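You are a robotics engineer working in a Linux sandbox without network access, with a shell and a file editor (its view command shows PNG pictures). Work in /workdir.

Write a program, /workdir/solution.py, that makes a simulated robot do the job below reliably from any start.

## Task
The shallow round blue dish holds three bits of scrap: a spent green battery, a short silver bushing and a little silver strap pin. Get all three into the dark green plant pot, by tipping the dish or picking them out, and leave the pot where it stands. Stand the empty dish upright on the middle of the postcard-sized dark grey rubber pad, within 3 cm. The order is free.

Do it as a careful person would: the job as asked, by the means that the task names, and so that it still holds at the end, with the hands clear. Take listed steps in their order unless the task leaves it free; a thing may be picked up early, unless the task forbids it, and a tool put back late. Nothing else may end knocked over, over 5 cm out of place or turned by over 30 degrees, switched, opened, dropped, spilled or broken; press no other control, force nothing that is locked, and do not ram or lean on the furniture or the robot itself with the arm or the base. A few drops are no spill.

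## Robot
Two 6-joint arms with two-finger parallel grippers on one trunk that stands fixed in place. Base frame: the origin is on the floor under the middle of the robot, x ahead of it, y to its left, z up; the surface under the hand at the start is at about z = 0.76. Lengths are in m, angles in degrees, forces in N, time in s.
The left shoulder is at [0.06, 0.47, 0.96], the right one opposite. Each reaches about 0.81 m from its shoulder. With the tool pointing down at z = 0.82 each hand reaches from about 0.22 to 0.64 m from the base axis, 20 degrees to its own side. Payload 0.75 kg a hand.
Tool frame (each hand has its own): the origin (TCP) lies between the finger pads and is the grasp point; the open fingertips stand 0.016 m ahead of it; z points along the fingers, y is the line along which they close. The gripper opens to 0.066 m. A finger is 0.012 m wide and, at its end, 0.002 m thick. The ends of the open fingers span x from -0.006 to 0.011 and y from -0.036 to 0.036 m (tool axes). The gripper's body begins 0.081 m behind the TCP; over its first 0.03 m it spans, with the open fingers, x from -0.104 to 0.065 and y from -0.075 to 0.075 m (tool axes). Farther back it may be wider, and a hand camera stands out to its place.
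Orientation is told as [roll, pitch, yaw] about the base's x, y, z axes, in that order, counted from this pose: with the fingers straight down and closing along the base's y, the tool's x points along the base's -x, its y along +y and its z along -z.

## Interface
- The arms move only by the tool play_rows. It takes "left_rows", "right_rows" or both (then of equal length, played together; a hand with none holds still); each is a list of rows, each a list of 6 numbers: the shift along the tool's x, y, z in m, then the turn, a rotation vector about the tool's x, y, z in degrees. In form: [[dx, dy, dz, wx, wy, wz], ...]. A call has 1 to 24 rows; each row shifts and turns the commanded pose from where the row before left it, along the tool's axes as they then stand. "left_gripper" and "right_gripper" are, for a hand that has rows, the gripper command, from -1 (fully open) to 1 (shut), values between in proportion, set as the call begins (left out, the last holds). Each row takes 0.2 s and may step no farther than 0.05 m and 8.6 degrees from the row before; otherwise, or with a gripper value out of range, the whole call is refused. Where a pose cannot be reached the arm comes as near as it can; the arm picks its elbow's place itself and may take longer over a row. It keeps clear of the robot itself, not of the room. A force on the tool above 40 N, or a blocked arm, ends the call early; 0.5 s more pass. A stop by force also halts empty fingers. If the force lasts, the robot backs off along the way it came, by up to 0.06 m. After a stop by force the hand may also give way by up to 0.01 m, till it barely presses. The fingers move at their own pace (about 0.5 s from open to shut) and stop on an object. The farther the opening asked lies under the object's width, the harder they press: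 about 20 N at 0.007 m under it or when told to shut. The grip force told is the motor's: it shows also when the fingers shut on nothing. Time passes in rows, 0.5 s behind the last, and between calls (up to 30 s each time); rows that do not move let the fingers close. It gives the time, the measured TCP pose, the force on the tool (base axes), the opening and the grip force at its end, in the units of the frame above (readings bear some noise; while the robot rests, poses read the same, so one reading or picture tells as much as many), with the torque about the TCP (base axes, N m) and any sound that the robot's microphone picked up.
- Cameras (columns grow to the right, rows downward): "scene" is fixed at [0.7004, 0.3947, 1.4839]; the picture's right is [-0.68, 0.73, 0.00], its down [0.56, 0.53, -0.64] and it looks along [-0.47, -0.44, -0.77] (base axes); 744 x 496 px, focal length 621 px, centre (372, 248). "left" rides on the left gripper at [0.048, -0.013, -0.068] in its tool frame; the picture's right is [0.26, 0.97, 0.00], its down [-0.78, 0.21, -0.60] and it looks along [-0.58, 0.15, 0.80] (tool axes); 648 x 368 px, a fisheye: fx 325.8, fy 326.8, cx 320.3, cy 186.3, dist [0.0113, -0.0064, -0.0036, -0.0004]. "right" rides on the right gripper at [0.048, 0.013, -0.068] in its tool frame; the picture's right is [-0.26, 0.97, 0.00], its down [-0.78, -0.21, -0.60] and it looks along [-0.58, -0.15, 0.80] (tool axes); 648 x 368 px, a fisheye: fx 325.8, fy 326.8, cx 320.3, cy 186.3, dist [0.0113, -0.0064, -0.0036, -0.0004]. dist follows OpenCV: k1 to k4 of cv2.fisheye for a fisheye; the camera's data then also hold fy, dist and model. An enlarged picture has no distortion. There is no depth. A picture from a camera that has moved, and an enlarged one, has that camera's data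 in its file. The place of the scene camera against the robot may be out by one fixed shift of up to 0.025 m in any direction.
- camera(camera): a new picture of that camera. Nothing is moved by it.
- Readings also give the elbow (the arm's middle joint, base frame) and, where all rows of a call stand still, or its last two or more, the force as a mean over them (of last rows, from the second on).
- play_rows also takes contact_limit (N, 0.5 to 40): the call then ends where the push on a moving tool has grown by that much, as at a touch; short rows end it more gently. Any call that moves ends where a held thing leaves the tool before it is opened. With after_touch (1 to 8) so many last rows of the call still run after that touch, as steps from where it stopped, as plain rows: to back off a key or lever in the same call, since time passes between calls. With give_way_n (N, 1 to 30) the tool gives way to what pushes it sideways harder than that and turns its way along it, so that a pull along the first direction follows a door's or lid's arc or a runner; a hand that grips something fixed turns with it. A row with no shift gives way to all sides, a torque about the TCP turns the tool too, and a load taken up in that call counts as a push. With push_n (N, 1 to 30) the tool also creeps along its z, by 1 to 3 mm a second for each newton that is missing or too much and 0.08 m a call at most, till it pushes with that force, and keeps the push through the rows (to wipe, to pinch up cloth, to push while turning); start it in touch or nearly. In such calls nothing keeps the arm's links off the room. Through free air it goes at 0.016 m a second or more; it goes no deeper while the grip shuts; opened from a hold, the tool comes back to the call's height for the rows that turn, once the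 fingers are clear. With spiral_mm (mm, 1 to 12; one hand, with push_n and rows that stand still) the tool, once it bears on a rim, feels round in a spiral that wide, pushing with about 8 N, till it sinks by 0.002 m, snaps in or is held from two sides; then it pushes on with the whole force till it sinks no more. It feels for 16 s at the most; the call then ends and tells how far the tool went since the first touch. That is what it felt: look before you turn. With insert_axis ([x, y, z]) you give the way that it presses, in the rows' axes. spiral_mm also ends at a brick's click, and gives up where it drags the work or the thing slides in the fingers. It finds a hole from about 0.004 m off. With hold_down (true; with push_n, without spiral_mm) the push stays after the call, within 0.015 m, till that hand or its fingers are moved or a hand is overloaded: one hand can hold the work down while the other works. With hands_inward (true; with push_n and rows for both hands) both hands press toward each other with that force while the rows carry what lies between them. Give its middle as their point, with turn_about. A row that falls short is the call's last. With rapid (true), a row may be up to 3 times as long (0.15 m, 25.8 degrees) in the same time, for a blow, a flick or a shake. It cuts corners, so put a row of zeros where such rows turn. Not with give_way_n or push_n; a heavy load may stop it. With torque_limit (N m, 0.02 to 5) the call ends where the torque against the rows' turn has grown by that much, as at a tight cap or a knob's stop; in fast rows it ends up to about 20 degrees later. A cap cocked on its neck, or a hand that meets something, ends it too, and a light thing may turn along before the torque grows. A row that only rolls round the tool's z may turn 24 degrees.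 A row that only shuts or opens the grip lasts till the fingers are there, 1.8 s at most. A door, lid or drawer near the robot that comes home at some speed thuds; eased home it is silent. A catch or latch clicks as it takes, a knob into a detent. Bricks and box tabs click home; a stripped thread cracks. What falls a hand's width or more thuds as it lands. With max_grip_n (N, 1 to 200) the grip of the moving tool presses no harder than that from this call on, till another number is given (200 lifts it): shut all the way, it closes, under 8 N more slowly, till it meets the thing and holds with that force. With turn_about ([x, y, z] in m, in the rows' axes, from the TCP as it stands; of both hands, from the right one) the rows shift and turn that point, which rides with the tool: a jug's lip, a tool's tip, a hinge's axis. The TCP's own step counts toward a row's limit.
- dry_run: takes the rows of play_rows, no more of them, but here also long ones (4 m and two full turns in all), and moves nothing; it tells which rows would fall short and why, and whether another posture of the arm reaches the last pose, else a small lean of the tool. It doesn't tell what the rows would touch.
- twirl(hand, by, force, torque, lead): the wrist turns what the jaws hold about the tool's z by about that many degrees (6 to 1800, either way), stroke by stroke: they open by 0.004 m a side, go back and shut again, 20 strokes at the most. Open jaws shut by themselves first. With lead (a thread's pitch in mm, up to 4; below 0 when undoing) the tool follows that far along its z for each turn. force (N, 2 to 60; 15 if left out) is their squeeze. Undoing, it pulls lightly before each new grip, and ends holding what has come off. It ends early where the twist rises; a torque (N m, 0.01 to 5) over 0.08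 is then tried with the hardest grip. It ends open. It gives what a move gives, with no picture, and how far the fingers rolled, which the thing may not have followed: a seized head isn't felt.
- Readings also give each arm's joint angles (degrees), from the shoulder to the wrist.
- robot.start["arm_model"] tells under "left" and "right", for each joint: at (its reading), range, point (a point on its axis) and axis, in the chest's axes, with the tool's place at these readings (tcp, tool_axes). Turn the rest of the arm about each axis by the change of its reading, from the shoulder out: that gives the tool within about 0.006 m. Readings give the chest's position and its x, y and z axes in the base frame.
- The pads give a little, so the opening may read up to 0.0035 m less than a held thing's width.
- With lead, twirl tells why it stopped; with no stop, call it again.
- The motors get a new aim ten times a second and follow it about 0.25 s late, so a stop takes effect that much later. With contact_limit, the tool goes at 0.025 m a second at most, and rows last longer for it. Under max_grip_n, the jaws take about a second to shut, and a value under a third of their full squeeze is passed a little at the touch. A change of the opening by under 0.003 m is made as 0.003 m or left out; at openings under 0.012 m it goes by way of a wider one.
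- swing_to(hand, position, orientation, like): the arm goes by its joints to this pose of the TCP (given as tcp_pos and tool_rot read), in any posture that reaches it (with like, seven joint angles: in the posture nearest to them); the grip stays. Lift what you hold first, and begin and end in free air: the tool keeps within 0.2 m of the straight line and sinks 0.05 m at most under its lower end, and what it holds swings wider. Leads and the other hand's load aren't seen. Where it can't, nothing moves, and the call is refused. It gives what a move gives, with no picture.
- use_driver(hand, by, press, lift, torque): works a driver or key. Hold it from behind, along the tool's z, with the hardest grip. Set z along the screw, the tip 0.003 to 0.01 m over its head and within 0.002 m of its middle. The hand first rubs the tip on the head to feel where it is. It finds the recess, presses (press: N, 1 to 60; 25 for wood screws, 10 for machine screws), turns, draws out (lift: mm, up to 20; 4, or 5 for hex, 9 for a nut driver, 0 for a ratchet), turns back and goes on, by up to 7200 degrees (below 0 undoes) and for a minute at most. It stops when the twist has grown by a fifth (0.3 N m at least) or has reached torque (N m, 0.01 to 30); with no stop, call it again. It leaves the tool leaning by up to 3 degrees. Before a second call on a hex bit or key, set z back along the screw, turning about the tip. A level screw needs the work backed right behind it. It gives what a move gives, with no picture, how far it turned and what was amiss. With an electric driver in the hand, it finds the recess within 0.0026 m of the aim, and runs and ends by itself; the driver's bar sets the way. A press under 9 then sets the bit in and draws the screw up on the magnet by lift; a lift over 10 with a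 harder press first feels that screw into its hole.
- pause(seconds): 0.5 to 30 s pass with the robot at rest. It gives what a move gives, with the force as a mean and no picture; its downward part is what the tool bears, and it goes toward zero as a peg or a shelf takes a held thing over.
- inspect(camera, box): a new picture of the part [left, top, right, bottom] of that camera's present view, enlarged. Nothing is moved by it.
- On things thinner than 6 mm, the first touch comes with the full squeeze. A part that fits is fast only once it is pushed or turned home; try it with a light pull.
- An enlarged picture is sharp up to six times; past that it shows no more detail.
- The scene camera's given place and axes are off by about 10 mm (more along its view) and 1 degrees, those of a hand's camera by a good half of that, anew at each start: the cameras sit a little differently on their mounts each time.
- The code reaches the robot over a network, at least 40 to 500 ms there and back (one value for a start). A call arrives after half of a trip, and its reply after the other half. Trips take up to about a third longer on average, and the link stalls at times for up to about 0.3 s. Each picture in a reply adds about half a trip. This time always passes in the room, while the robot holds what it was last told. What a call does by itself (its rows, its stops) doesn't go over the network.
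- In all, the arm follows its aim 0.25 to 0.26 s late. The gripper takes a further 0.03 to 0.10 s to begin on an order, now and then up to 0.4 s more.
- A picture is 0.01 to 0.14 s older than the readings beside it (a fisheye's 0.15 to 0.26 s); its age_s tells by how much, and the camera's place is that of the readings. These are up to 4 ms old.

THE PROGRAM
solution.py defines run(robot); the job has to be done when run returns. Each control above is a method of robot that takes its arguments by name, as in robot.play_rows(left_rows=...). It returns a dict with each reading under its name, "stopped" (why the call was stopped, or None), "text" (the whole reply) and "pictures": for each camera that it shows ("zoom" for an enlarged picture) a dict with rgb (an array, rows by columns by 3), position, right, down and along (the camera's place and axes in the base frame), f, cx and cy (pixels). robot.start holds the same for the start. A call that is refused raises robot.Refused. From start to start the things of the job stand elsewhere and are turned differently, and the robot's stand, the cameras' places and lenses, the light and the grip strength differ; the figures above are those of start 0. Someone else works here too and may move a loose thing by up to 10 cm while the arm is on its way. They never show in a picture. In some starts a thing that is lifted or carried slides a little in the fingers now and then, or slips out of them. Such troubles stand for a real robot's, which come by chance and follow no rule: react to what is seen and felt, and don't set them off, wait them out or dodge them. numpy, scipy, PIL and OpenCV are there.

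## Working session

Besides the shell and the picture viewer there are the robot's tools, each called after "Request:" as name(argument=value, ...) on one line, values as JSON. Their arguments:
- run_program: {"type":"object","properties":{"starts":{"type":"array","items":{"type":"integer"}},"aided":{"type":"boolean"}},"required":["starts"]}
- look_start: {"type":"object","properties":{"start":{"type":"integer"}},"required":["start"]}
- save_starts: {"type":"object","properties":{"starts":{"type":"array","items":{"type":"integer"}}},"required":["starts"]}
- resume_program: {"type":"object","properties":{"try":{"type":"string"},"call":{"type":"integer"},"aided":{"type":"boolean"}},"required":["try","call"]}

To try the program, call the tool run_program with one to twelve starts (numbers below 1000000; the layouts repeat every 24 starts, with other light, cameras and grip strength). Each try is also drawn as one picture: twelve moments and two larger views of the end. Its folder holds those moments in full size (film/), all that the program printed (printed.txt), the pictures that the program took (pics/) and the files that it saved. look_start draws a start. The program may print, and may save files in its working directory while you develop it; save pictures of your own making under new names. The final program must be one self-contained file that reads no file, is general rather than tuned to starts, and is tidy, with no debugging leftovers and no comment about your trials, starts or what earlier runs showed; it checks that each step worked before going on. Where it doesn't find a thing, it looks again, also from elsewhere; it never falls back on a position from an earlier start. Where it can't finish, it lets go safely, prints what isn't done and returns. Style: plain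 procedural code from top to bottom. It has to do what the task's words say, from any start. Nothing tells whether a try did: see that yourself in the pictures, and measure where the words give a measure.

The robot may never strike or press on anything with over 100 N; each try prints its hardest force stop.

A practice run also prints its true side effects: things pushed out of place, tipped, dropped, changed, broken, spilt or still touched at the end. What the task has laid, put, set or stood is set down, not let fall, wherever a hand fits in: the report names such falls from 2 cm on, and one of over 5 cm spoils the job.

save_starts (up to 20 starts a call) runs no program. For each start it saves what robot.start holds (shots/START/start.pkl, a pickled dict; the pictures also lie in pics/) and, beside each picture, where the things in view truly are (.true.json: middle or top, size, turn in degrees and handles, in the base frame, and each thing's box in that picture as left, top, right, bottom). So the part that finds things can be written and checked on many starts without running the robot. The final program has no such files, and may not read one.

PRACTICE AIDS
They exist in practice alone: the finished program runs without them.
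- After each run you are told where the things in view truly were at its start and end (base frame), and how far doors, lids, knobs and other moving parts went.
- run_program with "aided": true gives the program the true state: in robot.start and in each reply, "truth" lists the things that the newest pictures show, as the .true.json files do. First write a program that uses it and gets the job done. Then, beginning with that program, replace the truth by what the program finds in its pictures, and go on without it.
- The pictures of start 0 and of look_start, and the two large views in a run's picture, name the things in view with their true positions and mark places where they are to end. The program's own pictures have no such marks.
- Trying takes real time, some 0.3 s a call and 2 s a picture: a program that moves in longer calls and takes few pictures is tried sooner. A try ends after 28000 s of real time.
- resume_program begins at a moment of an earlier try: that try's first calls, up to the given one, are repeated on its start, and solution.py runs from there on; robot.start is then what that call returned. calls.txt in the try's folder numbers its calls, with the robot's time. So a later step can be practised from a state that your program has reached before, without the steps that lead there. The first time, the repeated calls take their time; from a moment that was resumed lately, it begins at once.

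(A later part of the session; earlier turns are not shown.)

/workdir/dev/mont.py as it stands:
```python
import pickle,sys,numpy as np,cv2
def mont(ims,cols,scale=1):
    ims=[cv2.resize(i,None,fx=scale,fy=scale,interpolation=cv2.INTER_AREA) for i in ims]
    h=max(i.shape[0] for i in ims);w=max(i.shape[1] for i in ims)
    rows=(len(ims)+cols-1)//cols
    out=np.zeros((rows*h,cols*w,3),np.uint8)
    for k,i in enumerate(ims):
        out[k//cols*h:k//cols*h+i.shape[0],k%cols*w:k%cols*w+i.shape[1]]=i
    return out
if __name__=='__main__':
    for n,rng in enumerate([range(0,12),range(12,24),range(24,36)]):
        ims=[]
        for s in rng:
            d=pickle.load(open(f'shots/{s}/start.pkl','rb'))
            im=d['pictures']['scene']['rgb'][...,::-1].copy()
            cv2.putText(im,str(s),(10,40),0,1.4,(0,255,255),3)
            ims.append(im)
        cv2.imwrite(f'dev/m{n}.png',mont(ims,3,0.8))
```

View /workdir/dev/c.png

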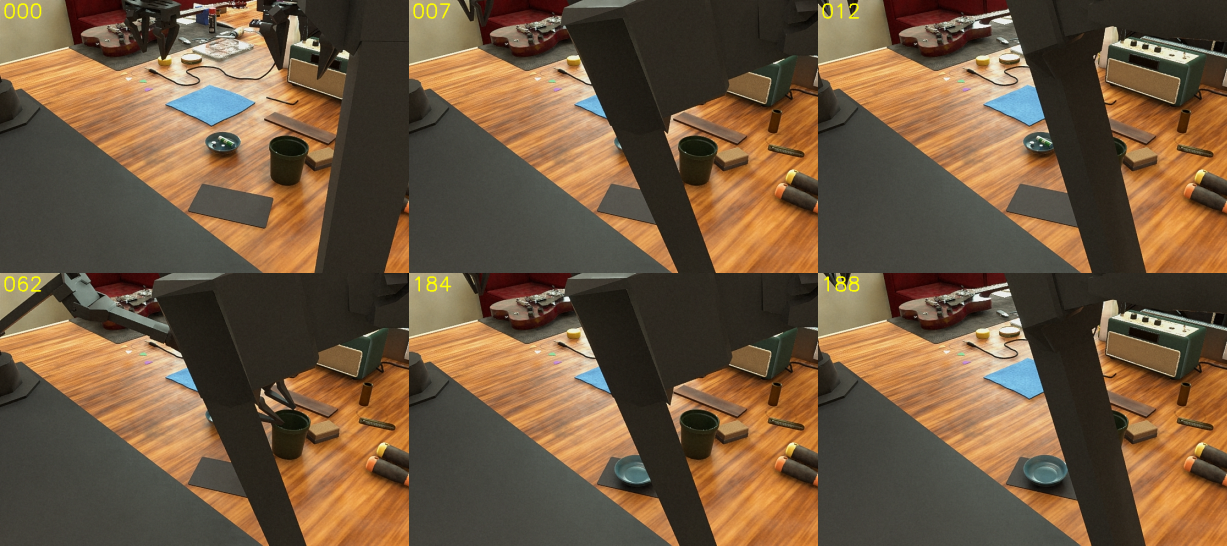

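```bash
cd /workdir && ls && cat dev/chk.py && ls -d runs/033* && cmp solution.py solution_v033.py && wc -l src/*.py
```

```text
build.sh
dev
pics
runs
shots
solution.py
solution_try.py
solution_v018.py
solution_v020.py
solution_v025.py
solution_v026.py
solution_v027.py
solution_v029.py
solution_v031.py
solution_v033.py
src
src_bak14
start0
# chk.py runs... : last look into the pot, and last scene picture
import sys,glob,json,os;sys.path.insert(0,'/workdir/dev')
from mont import mont
exec(''.join(open(f).read() for f in sorted(glob.glob('/workdir/src/*.py'))))
A,B=[],[]
for d in sys.argv[1:]:
    fs=sorted(glob.glob(d+'/pics/*.json'),key=lambda f:int(os.path.basename(f).split('_')[0]))
    def load(f):
        p={k:(np.array(v) if k in('position','right','down','along') else v) for k,v in json.load(open(f)).items()}
        p['rgb']=cv2.imread(f[:-5]+'.png')[...,::-1];return p
    sc=load([f for f in fs if 'scene' in f][-1]);pot=find_round(prepared(sc),'pot')[0];dish=find_round(prepared(sc),'dish')[0]
    hs=[load(f) for f in fs if 'scene' not in f and not os.path.basename(f).startswith('000')]
    rel=[]
    for a,b in zip(hs,hs[1:]):
        if np.linalg.norm(a['position']-b['position'])<0.008 and apart(b['position'],pot)<0.115 and b['position'][2]>0.9: rel.append(b)
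    p=rel[-1];rim=find_round({**prepared(p),'tip':p['position']},'pot',pot)[0];rim=pot if rim is None else rim
    u=project(p,rim-0.075*UP).round().astype(int)
    im=cv2.getRectSubPix(np.ascontiguousarray(p['rgb'][...,::-1]),(170,170),(float(u[0]),float(u[1])))
    im=(255*(im/255.)**0.55).astype(np.uint8);im=cv2.resize(im,None,fx=2,fy=2,interpolation=cv2.INTER_CUBIC)
    n=d.split('start')[-1];cv2.putText(im,'%s (%d drops)'%(n,len(rel)),(5,22),0,0.7,(0,255,255),2);A.append(im)
    u=project(sc,np.array([0.4,0.04,0.76]));im=cv2.getRectSubPix(np.ascontiguousarray(sc['rgb'][...,::-1]),(440,340),(float(u[0]),float(u[1])));cv2.putText(im,n,(5,22),0,0.7,(0,255,255),2);B.append(im)
cv2.imwrite('dev/a.png',mont(A,4));cv2.imwrite('dev/b.png',mont(B,4,0.9))
runs/033_start157
runs/033_start158
runs/033_start159
runs/033_start160
runs/033_start161
runs/033_start162
runs/033_start163
runs/033_start164
runs/033_start165
runs/033_start166
runs/033_start167
runs/033_start168
  114 src/1_head.py
  267 src/2_vision.py
  116 src/3_bits.py
  195 src/4_motion.py
  487 src/5_job.py
 1179 total
```

```bash
cd /workdir && cat src/5_job.py
```

```text
# ---------------------------------------------------------------- looking about

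def place_of(bench, name):
    """Where the arms should expect a thing: where the scene camera last saw it, corrected by what a hand saw."""
    return bench["seen"][name] + bench["offset"]


def dish_and_pot(bench, offset=0.0):
    return {name: bench["seen"][name] + offset for name in ("dish", "pot")}


def park(arm, choice=0):
    """Takes the hand up and aside. Choice 0 is the spot where it hides least from the scene camera."""
    hand = arm["hand"]
    sight = np.linspace(arm["robot"].start["pictures"]["scene"]["position"], [0.4, 0.0, TABLE_Z], 30)
    spots = []
    for heading in np.sign(SHOULDER[hand][1]) * np.array([0.0, 40.0, 80.0]):
        tip = SHOULDER[hand] + about_z(heading) @ [0.25, 0.0, 0.07]
        room = min(np.linalg.norm(sight - tip - up * UP, axis=1).min() for up in (0.0, 0.12, 0.25))
        spots.append((-min(room, 0.3), (tip, tool_axes(heading + 180))))
    pose = sorted(spots, key=lambda spot: spot[0])[choice][1]
    for _ in range(3):
        if np.linalg.norm(arm["pose"][0] - pose[0]) < 0.05 or travel(arm, pose):
            return


def view_axes(arm, tip, pot):
    """Tool axes with the camera on top, so that it sees what lies under the fingertips: (cost, axes)."""
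    hand, options = arm["hand"], []
    now = joints_for(hand, arm["pose"])[0]
    for aside, pitch in product(range(-60, 61, 10), range(25, 76, 5)):
        axes = tool_axes(bearing(tip - SHOULDER[hand]) + aside, pitch)
        way = np.abs(joints_for(hand, (tip, axes))[0] - now).max()
        options.append((awkwardness(hand, (tip, axes), arm["opening"], pot) + (pitch / 60) ** 2 + way / 600, axes))
    return cheapest(options)


def note_things(bench, pic, missing):
    """Notes the things that the picture shows and gives their names. A hand's picture adds only the missing ones."""
    seen = {name: place for name in ("dish", "pot") if (place := find_round(pic, name)[0]) is not None}
    if "pad" in missing and (place := find_pad(pic, seen)) is not None:
        seen["pad"] = place
    if "tip" in pic:
        if missing == {"pad"} and "dish" in seen and apart(seen["dish"], place_of(bench, "dish")) < 0.08:
            bench["offset"] = seen["dish"] - bench["seen"]["dish"]
        seen = {name: seen[name] - bench["offset"] for name in missing & set(seen)}
    bench["seen"].update(seen)
    return set(seen)


def scene_picture(bench):
    return prepared(bench["robot"].camera(camera="scene")["pictures"]["scene"])


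def survey(bench, needed):
    """Looks over the bench; while a needed thing is missing, again with the hands aside, then with their cameras."""
    missing = set(needed) - note_things(bench, scene_picture(bench), needed)
    for choice in (0, 1):
        if missing:
            for arm in bench["arms"]:
                park(arm, choice)
            missing -= note_things(bench, scene_picture(bench), missing)
    for arm in bench["arms"]:
        if missing:
            if not holding(arm):
                set_opening(arm, FULL_OPENING)
            for x, y in ((0.3, 0.06), (0.32, 0.2), (0.44, 0.16), (0.44, 0.0), (0.32, -0.08)):
                tip = np.array([x, y * np.sign(SHOULDER[arm["hand"]][1]), 1.0])
                if missing and travel(arm, (tip, view_axes(arm, tip, np.zeros(3))[1])):
                    missing -= note_things(bench, look(arm), missing)
            park(arm)
    if missing:
        raise RuntimeError("could not find the " + " and the ".join(sorted(missing)))


def overview(bench, needed):
    for arm in bench["arms"]:
        park(arm)
    survey(bench, needed)


def view_dish(arm, bench):
    """The dish's place, and a level picture of it from right above, between the open fingers."""
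    set_opening(arm, FULL_OPENING)
    aside = np.zeros(3)
    for attempt in range(8):
        expected = place_of(bench, "dish")
        tip = np.append((expected + aside)[:2], VIEW_Z)
        travel(arm, (tip, view_axes(arm, tip, place_of(bench, "pot"))[1]))
        pic = look(arm)
        dish, lean = find_round(pic, "dish", expected)
        if dish is None:
            bench["offset"] = np.zeros(3)
            survey(bench, ["dish"])
        elif arm["mount_fit"]:
            survey(bench, ["dish"] if apart(dish, expected) > 0.015 else [])
            bench["offset"] = dish - bench["seen"]["dish"]
            if apart(dish, tip) < 0.02:
                return dish, moved_camera(pic, lean.T, pic["tip"] - lean.T @ pic["tip"])
        # From over the bare wood beside the dish, the fingers stand out better and hide another part of it.
        away = bearing(place_of(bench, "dish") - place_of(bench, "pot")) + 70 * (attempt % 3 - 1)
        aside = about_z(away) @ [0.07, 0.0, 0.0] * (not arm["mount_fit"] or dish is None and attempt > 1)
    raise RuntimeError("the hand's camera does not get a clear view of the dish")


def home_in(arm, find, place, offsets, axes, tolerance):
    """Brings the fingertips to each offset from a thing in turn, and looks at it from each with find(picture, near).

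    At the last one it corrects until they are within the tolerance. Gives the thing's place, or None if it is gone.
    """
    for index, offset in enumerate(offsets + offsets[-1:] * 3):
        if not move(arm, place + offset, axes, 0.012):
            return None
        expected, place = place, find(look(arm), place)
        if place is None or apart(place, expected) > 0.03:
            return None
        if index >= len(offsets) - 1 and apart(place + offset, arm["pose"][0]) < tolerance:
            return place
    return place if apart(place + offset, arm["pose"][0]) < 2.5 * tolerance else None


def finder(name):
    """A find for home_in that looks for the dish or the pot."""
    return lambda pic, near: find_round(pic, name, near)[0]


def handiest(bench, cost_for):
    """The arm that has it easiest: (cost, arm). The other one gets out of its way."""
    cost, arm = cheapest([(cost_for(arm), arm) for arm in bench["arms"]])
    for other in bench["arms"]:
        if other is not arm:
            park(other)
    return cost, arm


# ---------------------------------------------------------------- taking the bits to the pot

def plan_pick(hand, bit, others, pot, dish=None):
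    """Tool axes across a bit's length, with the fingers clear of other bits and the dish's wall: (cost, axes)."""
    length, lie = np.linalg.norm(bit["half"]), bearing(bit["half"])
    fingertips = np.array(list(product((-0.006, 0.0, 0.006), (-1, 1), [0.0]))) * [1, PICK_OPENING / 2 + 0.002, 1]
    obstacles = [other["place"] + part * other["half"] for other in others for part in np.linspace(-1, 1, 7)]
    options = []
    for heading in lie + np.arange(0, 360, 10):
        fingers = bit["place"] + fingertips @ about_z(heading).T
        gaps = [min((apart(fingers, point).min() for point in obstacles), default=1.0) - BIT_RADIUS - 0.002,
                1.0 if dish is None else DISH_FLOOR_RADIUS + 0.002 - apart(fingers, dish).max()]
        cost = np.sum((np.maximum(0.005 - np.array(gaps), 0) / 0.003) ** 2)
        cost += (length * np.sin(np.radians(heading - lie)) / 0.003) ** 2
        cost += 0.3 * (1 - np.cos(np.radians(heading - bearing(bit["place"] - SHOULDER[hand]))))
        options.append((cost, heading))
    least = cheapest(options)[0]
    # A battery that lands on its end kicks the pot aside, so it is taken with the hand pitched as for letting go.
    best_pitch, leeway = (28, 36) if length > 2 * BIT_RADIUS else (4, 18)
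    leaning = []
    for (cost, heading), pitch, roll in product(options, range(-24, 31, 6), (-10, -5, 0, 5, 10)):
        if cost < least + 6:
            axes = tool_axes(heading, pitch, roll)
            cost += awkwardness(hand, (bit["place"], axes), PICK_OPENING, pot)
            leaning.append((cost + ((pitch - best_pitch) / leeway) ** 2 + (roll / 8) ** 2, axes))
    return cheapest(leaning)


def choose_bit(arm, bits, dish, pot):
    """The bit to take next, and the tool axes for it. A long one is preferred, since it hems in the others."""
    options = []
    for bit in bits:
        cost, axes = plan_pick(arm["hand"], bit, [other for other in bits if other is not bit], pot, dish)
        options.append((cost - 100 * np.linalg.norm(bit["half"]), bit, axes))
    return cheapest(options)[1:]


def plan_release(arm, pot):
    """How high over the pot's rim and with which tool axes to let go: (cost, height, axes)."""
    options = []
    for height in (0.0, 0.01, 0.02, 0.03):
        cost, axes = view_axes(arm, pot + (height + 0.02) * UP, pot)
        options.append((cost + 20 * height, height, axes))
    return cheapest(options)


def fetch_cost(arm, bit, pot):
    """How hard it is for the arm to take the bit to the pot."""
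    return plan_pick(arm["hand"], bit, [], pot)[0] + plan_release(arm, pot)[0]


def pinch_bit(arm, tip, axes):
    """Goes down the last stretch and shuts the fingers. True if they hold something thicker than the dish's wall."""
    if move(arm, tip, axes, 0.008, touching=True):
        set_opening(arm, 0.0)
    return holding(arm) and arm["opening"] > 0.005


def let_go(arm):
    """Opens the fingers and draws them back till they are higher than the pot."""
    set_opening(arm, PICK_OPENING)
    tip, axes = arm["pose"]
    if tip[2] < CLEAR_Z - 0.01:
        move(arm, tip + (CLEAR_Z - tip[2]) * rise_of(axes))


def pick_from_dish(arm, dish, bit, axes):
    """Picks up a bit, steering by the dish's rim, as the fingers hide the bit itself. True if it is held."""
    offset = np.append((bit["place"] - dish)[:2], PICK_HEIGHT - DISH_DEPTH)
    set_opening(arm, PICK_OPENING)
    if not travel(arm, (dish + offset + 0.04 * UP, axes), VIEW_Z):
        return False
    dish = home_in(arm, finder("dish"), dish, [offset + 0.04 * UP, offset + 0.024 * UP], axes, 0.002)
    return dish is not None and pinch_bit(arm, dish + offset, axes)


def strays_below(arm, bench, spot, zone):
    """Looks down on a spot on the bench, from clear of the dish and the pot, and gives the bits in the zone."""
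    things = dish_and_pot(bench, bench["offset"])
    tip = np.append(spot[:2], VIEW_Z)
    for place in things.values():
        tip += about_z(bearing(tip - place)) @ [max(0.085 - apart(tip, place), 0.0), 0.0, 0.0]
    cost, axes = view_axes(arm, tip, things["pot"])
    set_opening(arm, FULL_OPENING)
    return find_strays(look(arm), things, zone, spot[2]) if cost < HOPELESS and travel(arm, (tip, axes)) else []


def pick_from_bench(arm, bench, spot):
    """Picks up the bit that lies on the bench near the spot, if a closer look bears it out."""
    things = dish_and_pot(bench, bench["offset"])

    def find(pic, near):
        places = [bit["place"] for bit in find_strays(pic, things, zone_around(near, 0.06), near[2])]
        return min(places, key=lambda place: apart(place, near), default=None)

    bits = sorted(strays_below(arm, bench, spot, zone_around(spot, 0.06)), key=lambda bit: apart(bit["place"], spot))
    if not bits:
        return False
    rim = [round_bit(place) for place in things["dish"] + circle(0.038, 36)]
    cost, axes = plan_pick(arm["hand"], bits[0], bits[1:] + rim, things["pot"])
    # The fingers go in and out along their own length, as the pot's rim may overhang the bit.
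    rise = rise_of(axes)
    clear = bits[0]["place"] + (CLEAR_Z - TABLE_Z) * rise
    set_opening(arm, PICK_OPENING)
    if cost > HOPELESS or not travel(arm, (clear, axes)):
        return False
    place = home_in(arm, find, bits[0]["place"], [0.05 * rise], axes, 0.005)
    if place is None:
        return False
    # A bit is too small to tell its distance, so the bench's height is felt before the last aim is taken.
    move(arm, place + 0.015 * rise, axes, 0.008)
    feel_down(arm, place[2] - 0.02)
    corner = np.abs(axes[2, :2]) @ [0.005, PICK_OPENING / 2]
    place = home_in(arm, find, np.append(place[:2], arm["pose"][0][2] - corner), [0.03 * rise], axes, 0.004)
    return place is not None and pinch_bit(arm, place + (corner + 0.001) * UP, axes) and move(arm, clear, axes)


def put_back(arm):
    """Sets what the hand holds down where it was picked up."""
    tip, axes = arm["shut_at"]
    if travel(arm, (tip + (CLEAR_Z - tip[2]) * rise_of(axes), axes)) and move(arm, tip + 0.025 * rise_of(axes), axes):
        move(arm, tip + 0.015 * UP, axes, 0.008)
        feel_down(arm, tip[2] - 0.002)
    let_go(arm)


def off_pot(arm, pot):
    """How far beside the pot's middle a new picture shows the fingertips, or None if it does not show the pot."""
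    pot = find_round(look(arm), "pot", pot)[0]
    return None if pot is None else apart(arm["pose"][0], pot)


def drop_in_pot(arm, bench):
    """Carries the held bit to the pot's mouth and lets go. False if the bit got lost or the pot was not reached."""
    for attempt, aside in enumerate((0.0, 0.0, 0.025, -0.025, -0.025)):
        expected = place_of(bench, "pot")
        cost, height, axes = plan_release(arm, expected)
        if cost > OUT_OF_REACH:
            return False
        # The fingers hide much of a pot that is right under them, so it is looked at from short of it.
        back = rise_of(axes) - UP
        far, near = [up * UP + back * min(up, most / np.linalg.norm(back))
                     for up, most in ((0.06, 0.11), (0.042, 0.05))]
        arrived = travel(arm, (expected + (near if attempt % 2 else far) + aside * axes[:, 1], axes))
        if not holding(arm):
            return False
        pot = find_round(look(arm), "pot", expected)[0] if arrived else None
        if pot is None:
            survey(bench, ["pot"])
            continue
        bench["seen"]["pot"] = pot - bench["offset"]
        pot = home_in(arm, finder("pot"), pot, [near], axes, 0.015) if apart(pot, expected) < 0.035 else None
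        if pot is not None and move(arm, pot + near[2] * UP, axes) and move(arm, pot + height * UP, axes, 0.012):
            off = off_pot(arm, pot)
            if holding(arm) and (attempt > 1 if off is None else off < 0.013):
                set_opening(arm, arm["opening"] + 0.014)
                set_opening(arm, FULL_OPENING)
                off = off_pot(arm, pot)
                return off is not None and off < 0.035
    return False


def deliver(arm, bench, picked):
    """Follows up a pick: counts the bit once it is in the pot, and leaves the hand empty in any case."""
    if not picked:
        let_go(arm)
    elif drop_in_pot(arm, bench):
        bench["in_pot"] += 1
    elif holding(arm):
        put_back(arm)
    else:
        bench["lost_at"] = arm["pose"][0] - bench["offset"]
        let_go(arm)


def suspects(bench, lost_at):
    """Yields places where a stray bit seems to lie: by the scene camera, then by a hand's, from round dish and pot."""
    overview(bench, ["dish", "pot"])
    things, zone = dish_and_pot(bench), zone_around(lost_at, ROLL_REACH)
    for bit in find_strays(scene_picture(bench), things, zone, TABLE_Z):
        yield bit["place"] + bench["offset"]
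    spots = np.vstack([place + circle(0.1, 5) for place in things.values()])
    for spot in [lost_at, *sorted(spots, key=lambda spot: apart(spot, lost_at))]:
        spot = np.append(spot[:2], TABLE_Z) + bench["offset"]
        _, arm = handiest(bench, lambda arm: view_axes(arm, np.append(spot[:2], VIEW_Z), place_of(bench, "pot"))[0])
        for bit in strays_below(arm, bench, spot, zone):
            yield bit["place"]


def fetch_stray(bench):
    """Searches the bench for a missing bit and takes it to the pot. True if one was picked up."""
    tried = []
    for spot in suspects(bench, bench["lost_at"]):
        lay_there_before = find_strays(*bench["first_sight"], zone_around(spot - bench["offset"], 0.04), TABLE_Z)
        if not lay_there_before and sum(apart(spot, other) < 0.025 for other in tried) < 3:
            tried.append(spot)
            cost, arm = handiest(bench, lambda arm: fetch_cost(arm, round_bit(spot), place_of(bench, "pot")))
            picked = cost < 2 * HOPELESS and pick_from_bench(arm, bench, spot)
            deliver(arm, bench, picked)
            if picked:
                return True
    return False


def bring_dish_in(bench):
    """Carries the dish to where one hand reaches both it and the pot: onto the pad, if that will do."""
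    dish, pot = place_of(bench, "dish"), place_of(bench, "pot")
    options = []
    for spot in [place_of(bench, "pad")[:2], *product((0.3, 0.4), (-0.08, 0.0, 0.08))]:
        spot = np.append(spot, dish[2])
        cost = min(fetch_cost(arm, round_bit(spot - DISH_DEPTH * UP), pot) for arm in bench["arms"])
        cost += min(plan_carry(hand, dish, spot, pot)[0] for hand in HANDS) + 2 * bool(options)
        options.append((cost + 100 * (apart(spot, pot) < 0.12 or apart(spot, dish) < 0.03), spot))
    carry_dish(bench, cheapest(options)[1] - bench["offset"])
    overview(bench, ["dish", "pot"])


def glimpse_bit(bench):
    """A bit to choose the hand by: the battery, if the scene camera shows it, else one in the dish's middle."""
    floor = bench["seen"]["dish"] - DISH_DEPTH * UP
    bit = (find_bits(scene_picture(bench), floor, DISH_FLOOR_RADIUS, np.inf) or [round_bit(floor)])[0]
    return {**bit, "place": bit["place"] + bench["offset"]}


def fill_pot(bench):
    """Takes bit after bit to the pot, until the dish shows empty and all are counted or no more can be found."""
    least_glitter, dish_moves = SURE_GLITTER, 0
    for _ in range(4 * BITS):
        bit = glimpse_bit(bench)
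        cost, arm = handiest(bench, lambda arm: fetch_cost(arm, bit, place_of(bench, "pot")))
        if cost < AWKWARD or dish_moves > 1:
            dish, pic = view_dish(arm, bench)
            bits = find_bits(pic, dish - DISH_DEPTH * UP, 0.039, least_glitter)[:max(BITS - bench["in_pot"], 1)]
            if not bits:
                if bench["in_pot"] >= BITS or least_glitter == FAINT_GLITTER:
                    return
                least_glitter = SURE_GLITTER if fetch_stray(bench) else FAINT_GLITTER
                continue
            bit, axes = choose_bit(arm, bits, dish, place_of(bench, "pot"))
            if awkwardness(arm["hand"], (bit["place"], axes), PICK_OPENING, place_of(bench, "pot")) < OUT_OF_REACH:
                deliver(arm, bench, pick_from_dish(arm, dish, bit, axes))
                least_glitter = SURE_GLITTER
                continue
        if dish_moves > 1:
            return
        bring_dish_in(bench)
        dish_moves += 1


# ---------------------------------------------------------------- carrying the dish

def rim_grip(side, flip):
    """A pinch on the dish's wall on the side with this bearing: the fingertips' offset from the dish, and axes."""
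    axes = tool_axes(side + 90 * flip, 0.0, flip * DISH_WALL_LEAN)
    return about_z(side) @ [0.0435, 0.0, 0.0] + 0.012 * axes[:, 2], axes


def plan_carry(hand, dish, goal, pot):
    """The best way to take the dish round the pot: (cost, poses from the pinch to the set-down)."""
    parts = np.linspace(0, 1, 9)[:, None]
    across = np.cross(UP, goal - dish) / max(apart(goal, dish), 0.05)
    ways = []
    for bulge in np.arange(-0.18, 0.19, 0.03):
        way = dish + parts * (goal - dish) + np.sin(np.pi * parts) * bulge * across
        gap = apart(way, pot) - DISH["rings"][0][0] - POT["rings"][0][0]
        wanted = np.minimum(0.045, np.minimum(gap[0] + apart(way, dish) / 3, gap[-1] + apart(way, goal) / 3))
        excess = np.append((wanted - gap) / 0.015, (BASE_FRONT + 0.09 - way[1:-1, 0]) / 0.02)
        ways.append((np.sum(np.maximum(excess, 0) ** 2) + (bulge / 0.12) ** 2, way))
    options = []
    turns = range(-90, 91, 30)
    for (cost, way), first, last, flip in product(sorted(ways, key=lambda way: way[0])[:2], turns, turns, (-1, 1)):
        poses = []
        for place, part in zip(way, parts[:, 0]):
            offset, axes = rim_grip(bearing(place - SHOULDER[hand]) + 180 + first + part * (last - first), flip)
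            poses.append((place + offset, axes))
        cost += max(awkwardness(hand, pose, RIM_OPENING, pot) for pose in poses)
        options.append((cost + (first / 120) ** 2 + ((last - first) / 120) ** 2, poses))
    return cheapest(options)


def carry_dish(bench, goal):
    """Pinches the dish's wall, carries the dish low to the goal (as the scene camera sees it) and sets it down."""
    def plan(arm, dish):
        way = np.append((goal - bench["seen"]["dish"])[:2], 0.0)
        return plan_carry(arm["hand"], dish, dish + way, place_of(bench, "pot"))

    _, arm = handiest(bench, lambda arm: plan(arm, place_of(bench, "dish"))[0])
    dish, _ = view_dish(arm, bench)
    cost, poses = plan(arm, dish)
    offset, axes = poses[0][0] - dish, poses[0][1]
    set_opening(arm, RIM_OPENING)
    if cost > HOPELESS or not travel(arm, (dish + offset - 0.05 * axes[:, 2], axes), VIEW_Z):
        return
    dish = home_in(arm, finder("dish"), dish, [offset - 0.05 * axes[:, 2], offset - 0.025 * axes[:, 2]], axes, 0.002)
    if dish is None or not move(arm, dish + offset, axes, 0.008):
        return
    set_opening(arm, 0.0)
    level = arm["pose"][0][2]
    if holding(arm) and move(arm, arm["pose"][0] + CARRY_HEIGHT * UP, step=0.008):
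        shift = dish + offset + CARRY_HEIGHT * UP - poses[0][0]
        poses = [(tip + shift, axes) for tip, axes in poses]
        count = sum(rows_needed(row_between(a, b), 0.02, 5.0) for a, b in zip(poses, poses[1:]))
        stations = eased(count) * (len(poses) - 1.001)
        follow(arm, [steps_between(*poses[int(at):int(at) + 2], [at % 1])[0] for at in stations])
    if holding(arm):
        move(arm, np.append(arm["pose"][0][:2], level - 0.001), step=0.006, touching=True)
    set_opening(arm, 0.023)
    move(arm, arm["pose"][0] - 0.06 * arm["pose"][1][:, 2], step=0.01)


def dish_on_pad(bench):
    overview(bench, ["dish", "pot", "pad"])
    return apart(bench["seen"]["dish"], bench["seen"]["pad"]) < 0.015


def place_dish(bench):
    """Carries the dish to the pad until it is seen to stand on its middle. True if it does."""
    for _ in range(5):
        if dish_on_pad(bench):
            return True
        carry_dish(bench, bench["seen"]["pad"])
    return dish_on_pad(bench)


# ---------------------------------------------------------------- the job

def run(robot):
    bench = {"robot": robot, "arms": [new_arm(robot, hand) for hand in HANDS], "seen": {}, "offset": np.zeros(3),
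             "in_pot": 0}
    placed = False
    try:
        overview(bench, ["dish", "pot", "pad"])
        bench["first_sight"] = prepared(robot.start["pictures"]["scene"]), dish_and_pot(bench)
        bench["lost_at"] = bench["seen"]["dish"]
        # A bit that could not be got at may lie free once the dish has been moved, hence a second round.
        for _ in range(2):
            if bench["in_pot"] < BITS:
                placed = False
                fill_pot(bench)
                placed = place_dish(bench)
    except (RuntimeError, robot.Refused) as trouble:
        print("Stopped:", trouble)
    for arm in bench["arms"]:
        if holding(arm):
            put_back(arm)
        park(arm)
    if bench["in_pot"] < BITS:
        print(f"Not done: only {bench['in_pot']} of the {BITS} bits are known to be in the pot.")
    if not placed:
        print("Not done: the dish is not known to stand on the middle of the pad.")
```

```bash
cd /workdir && sed -i "s|sc=load(\[f for f in fs if 'scene' in f\]\[-1\]);pot=find_round(prepared(sc),'pot')\[0\];dish=find_round(prepared(sc),'dish')\[0\]|scs=[f for f in fs if 'scene' in f];sc=load(scs[-1]);pot=next(p for f in scs[::-1] if (p:=find_round(prepared(load(f)),'pot')[0]) is not None)|" dev/chk.py && python dev/chk.py runs/033_start* && echo ok
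```

```text
ok
```

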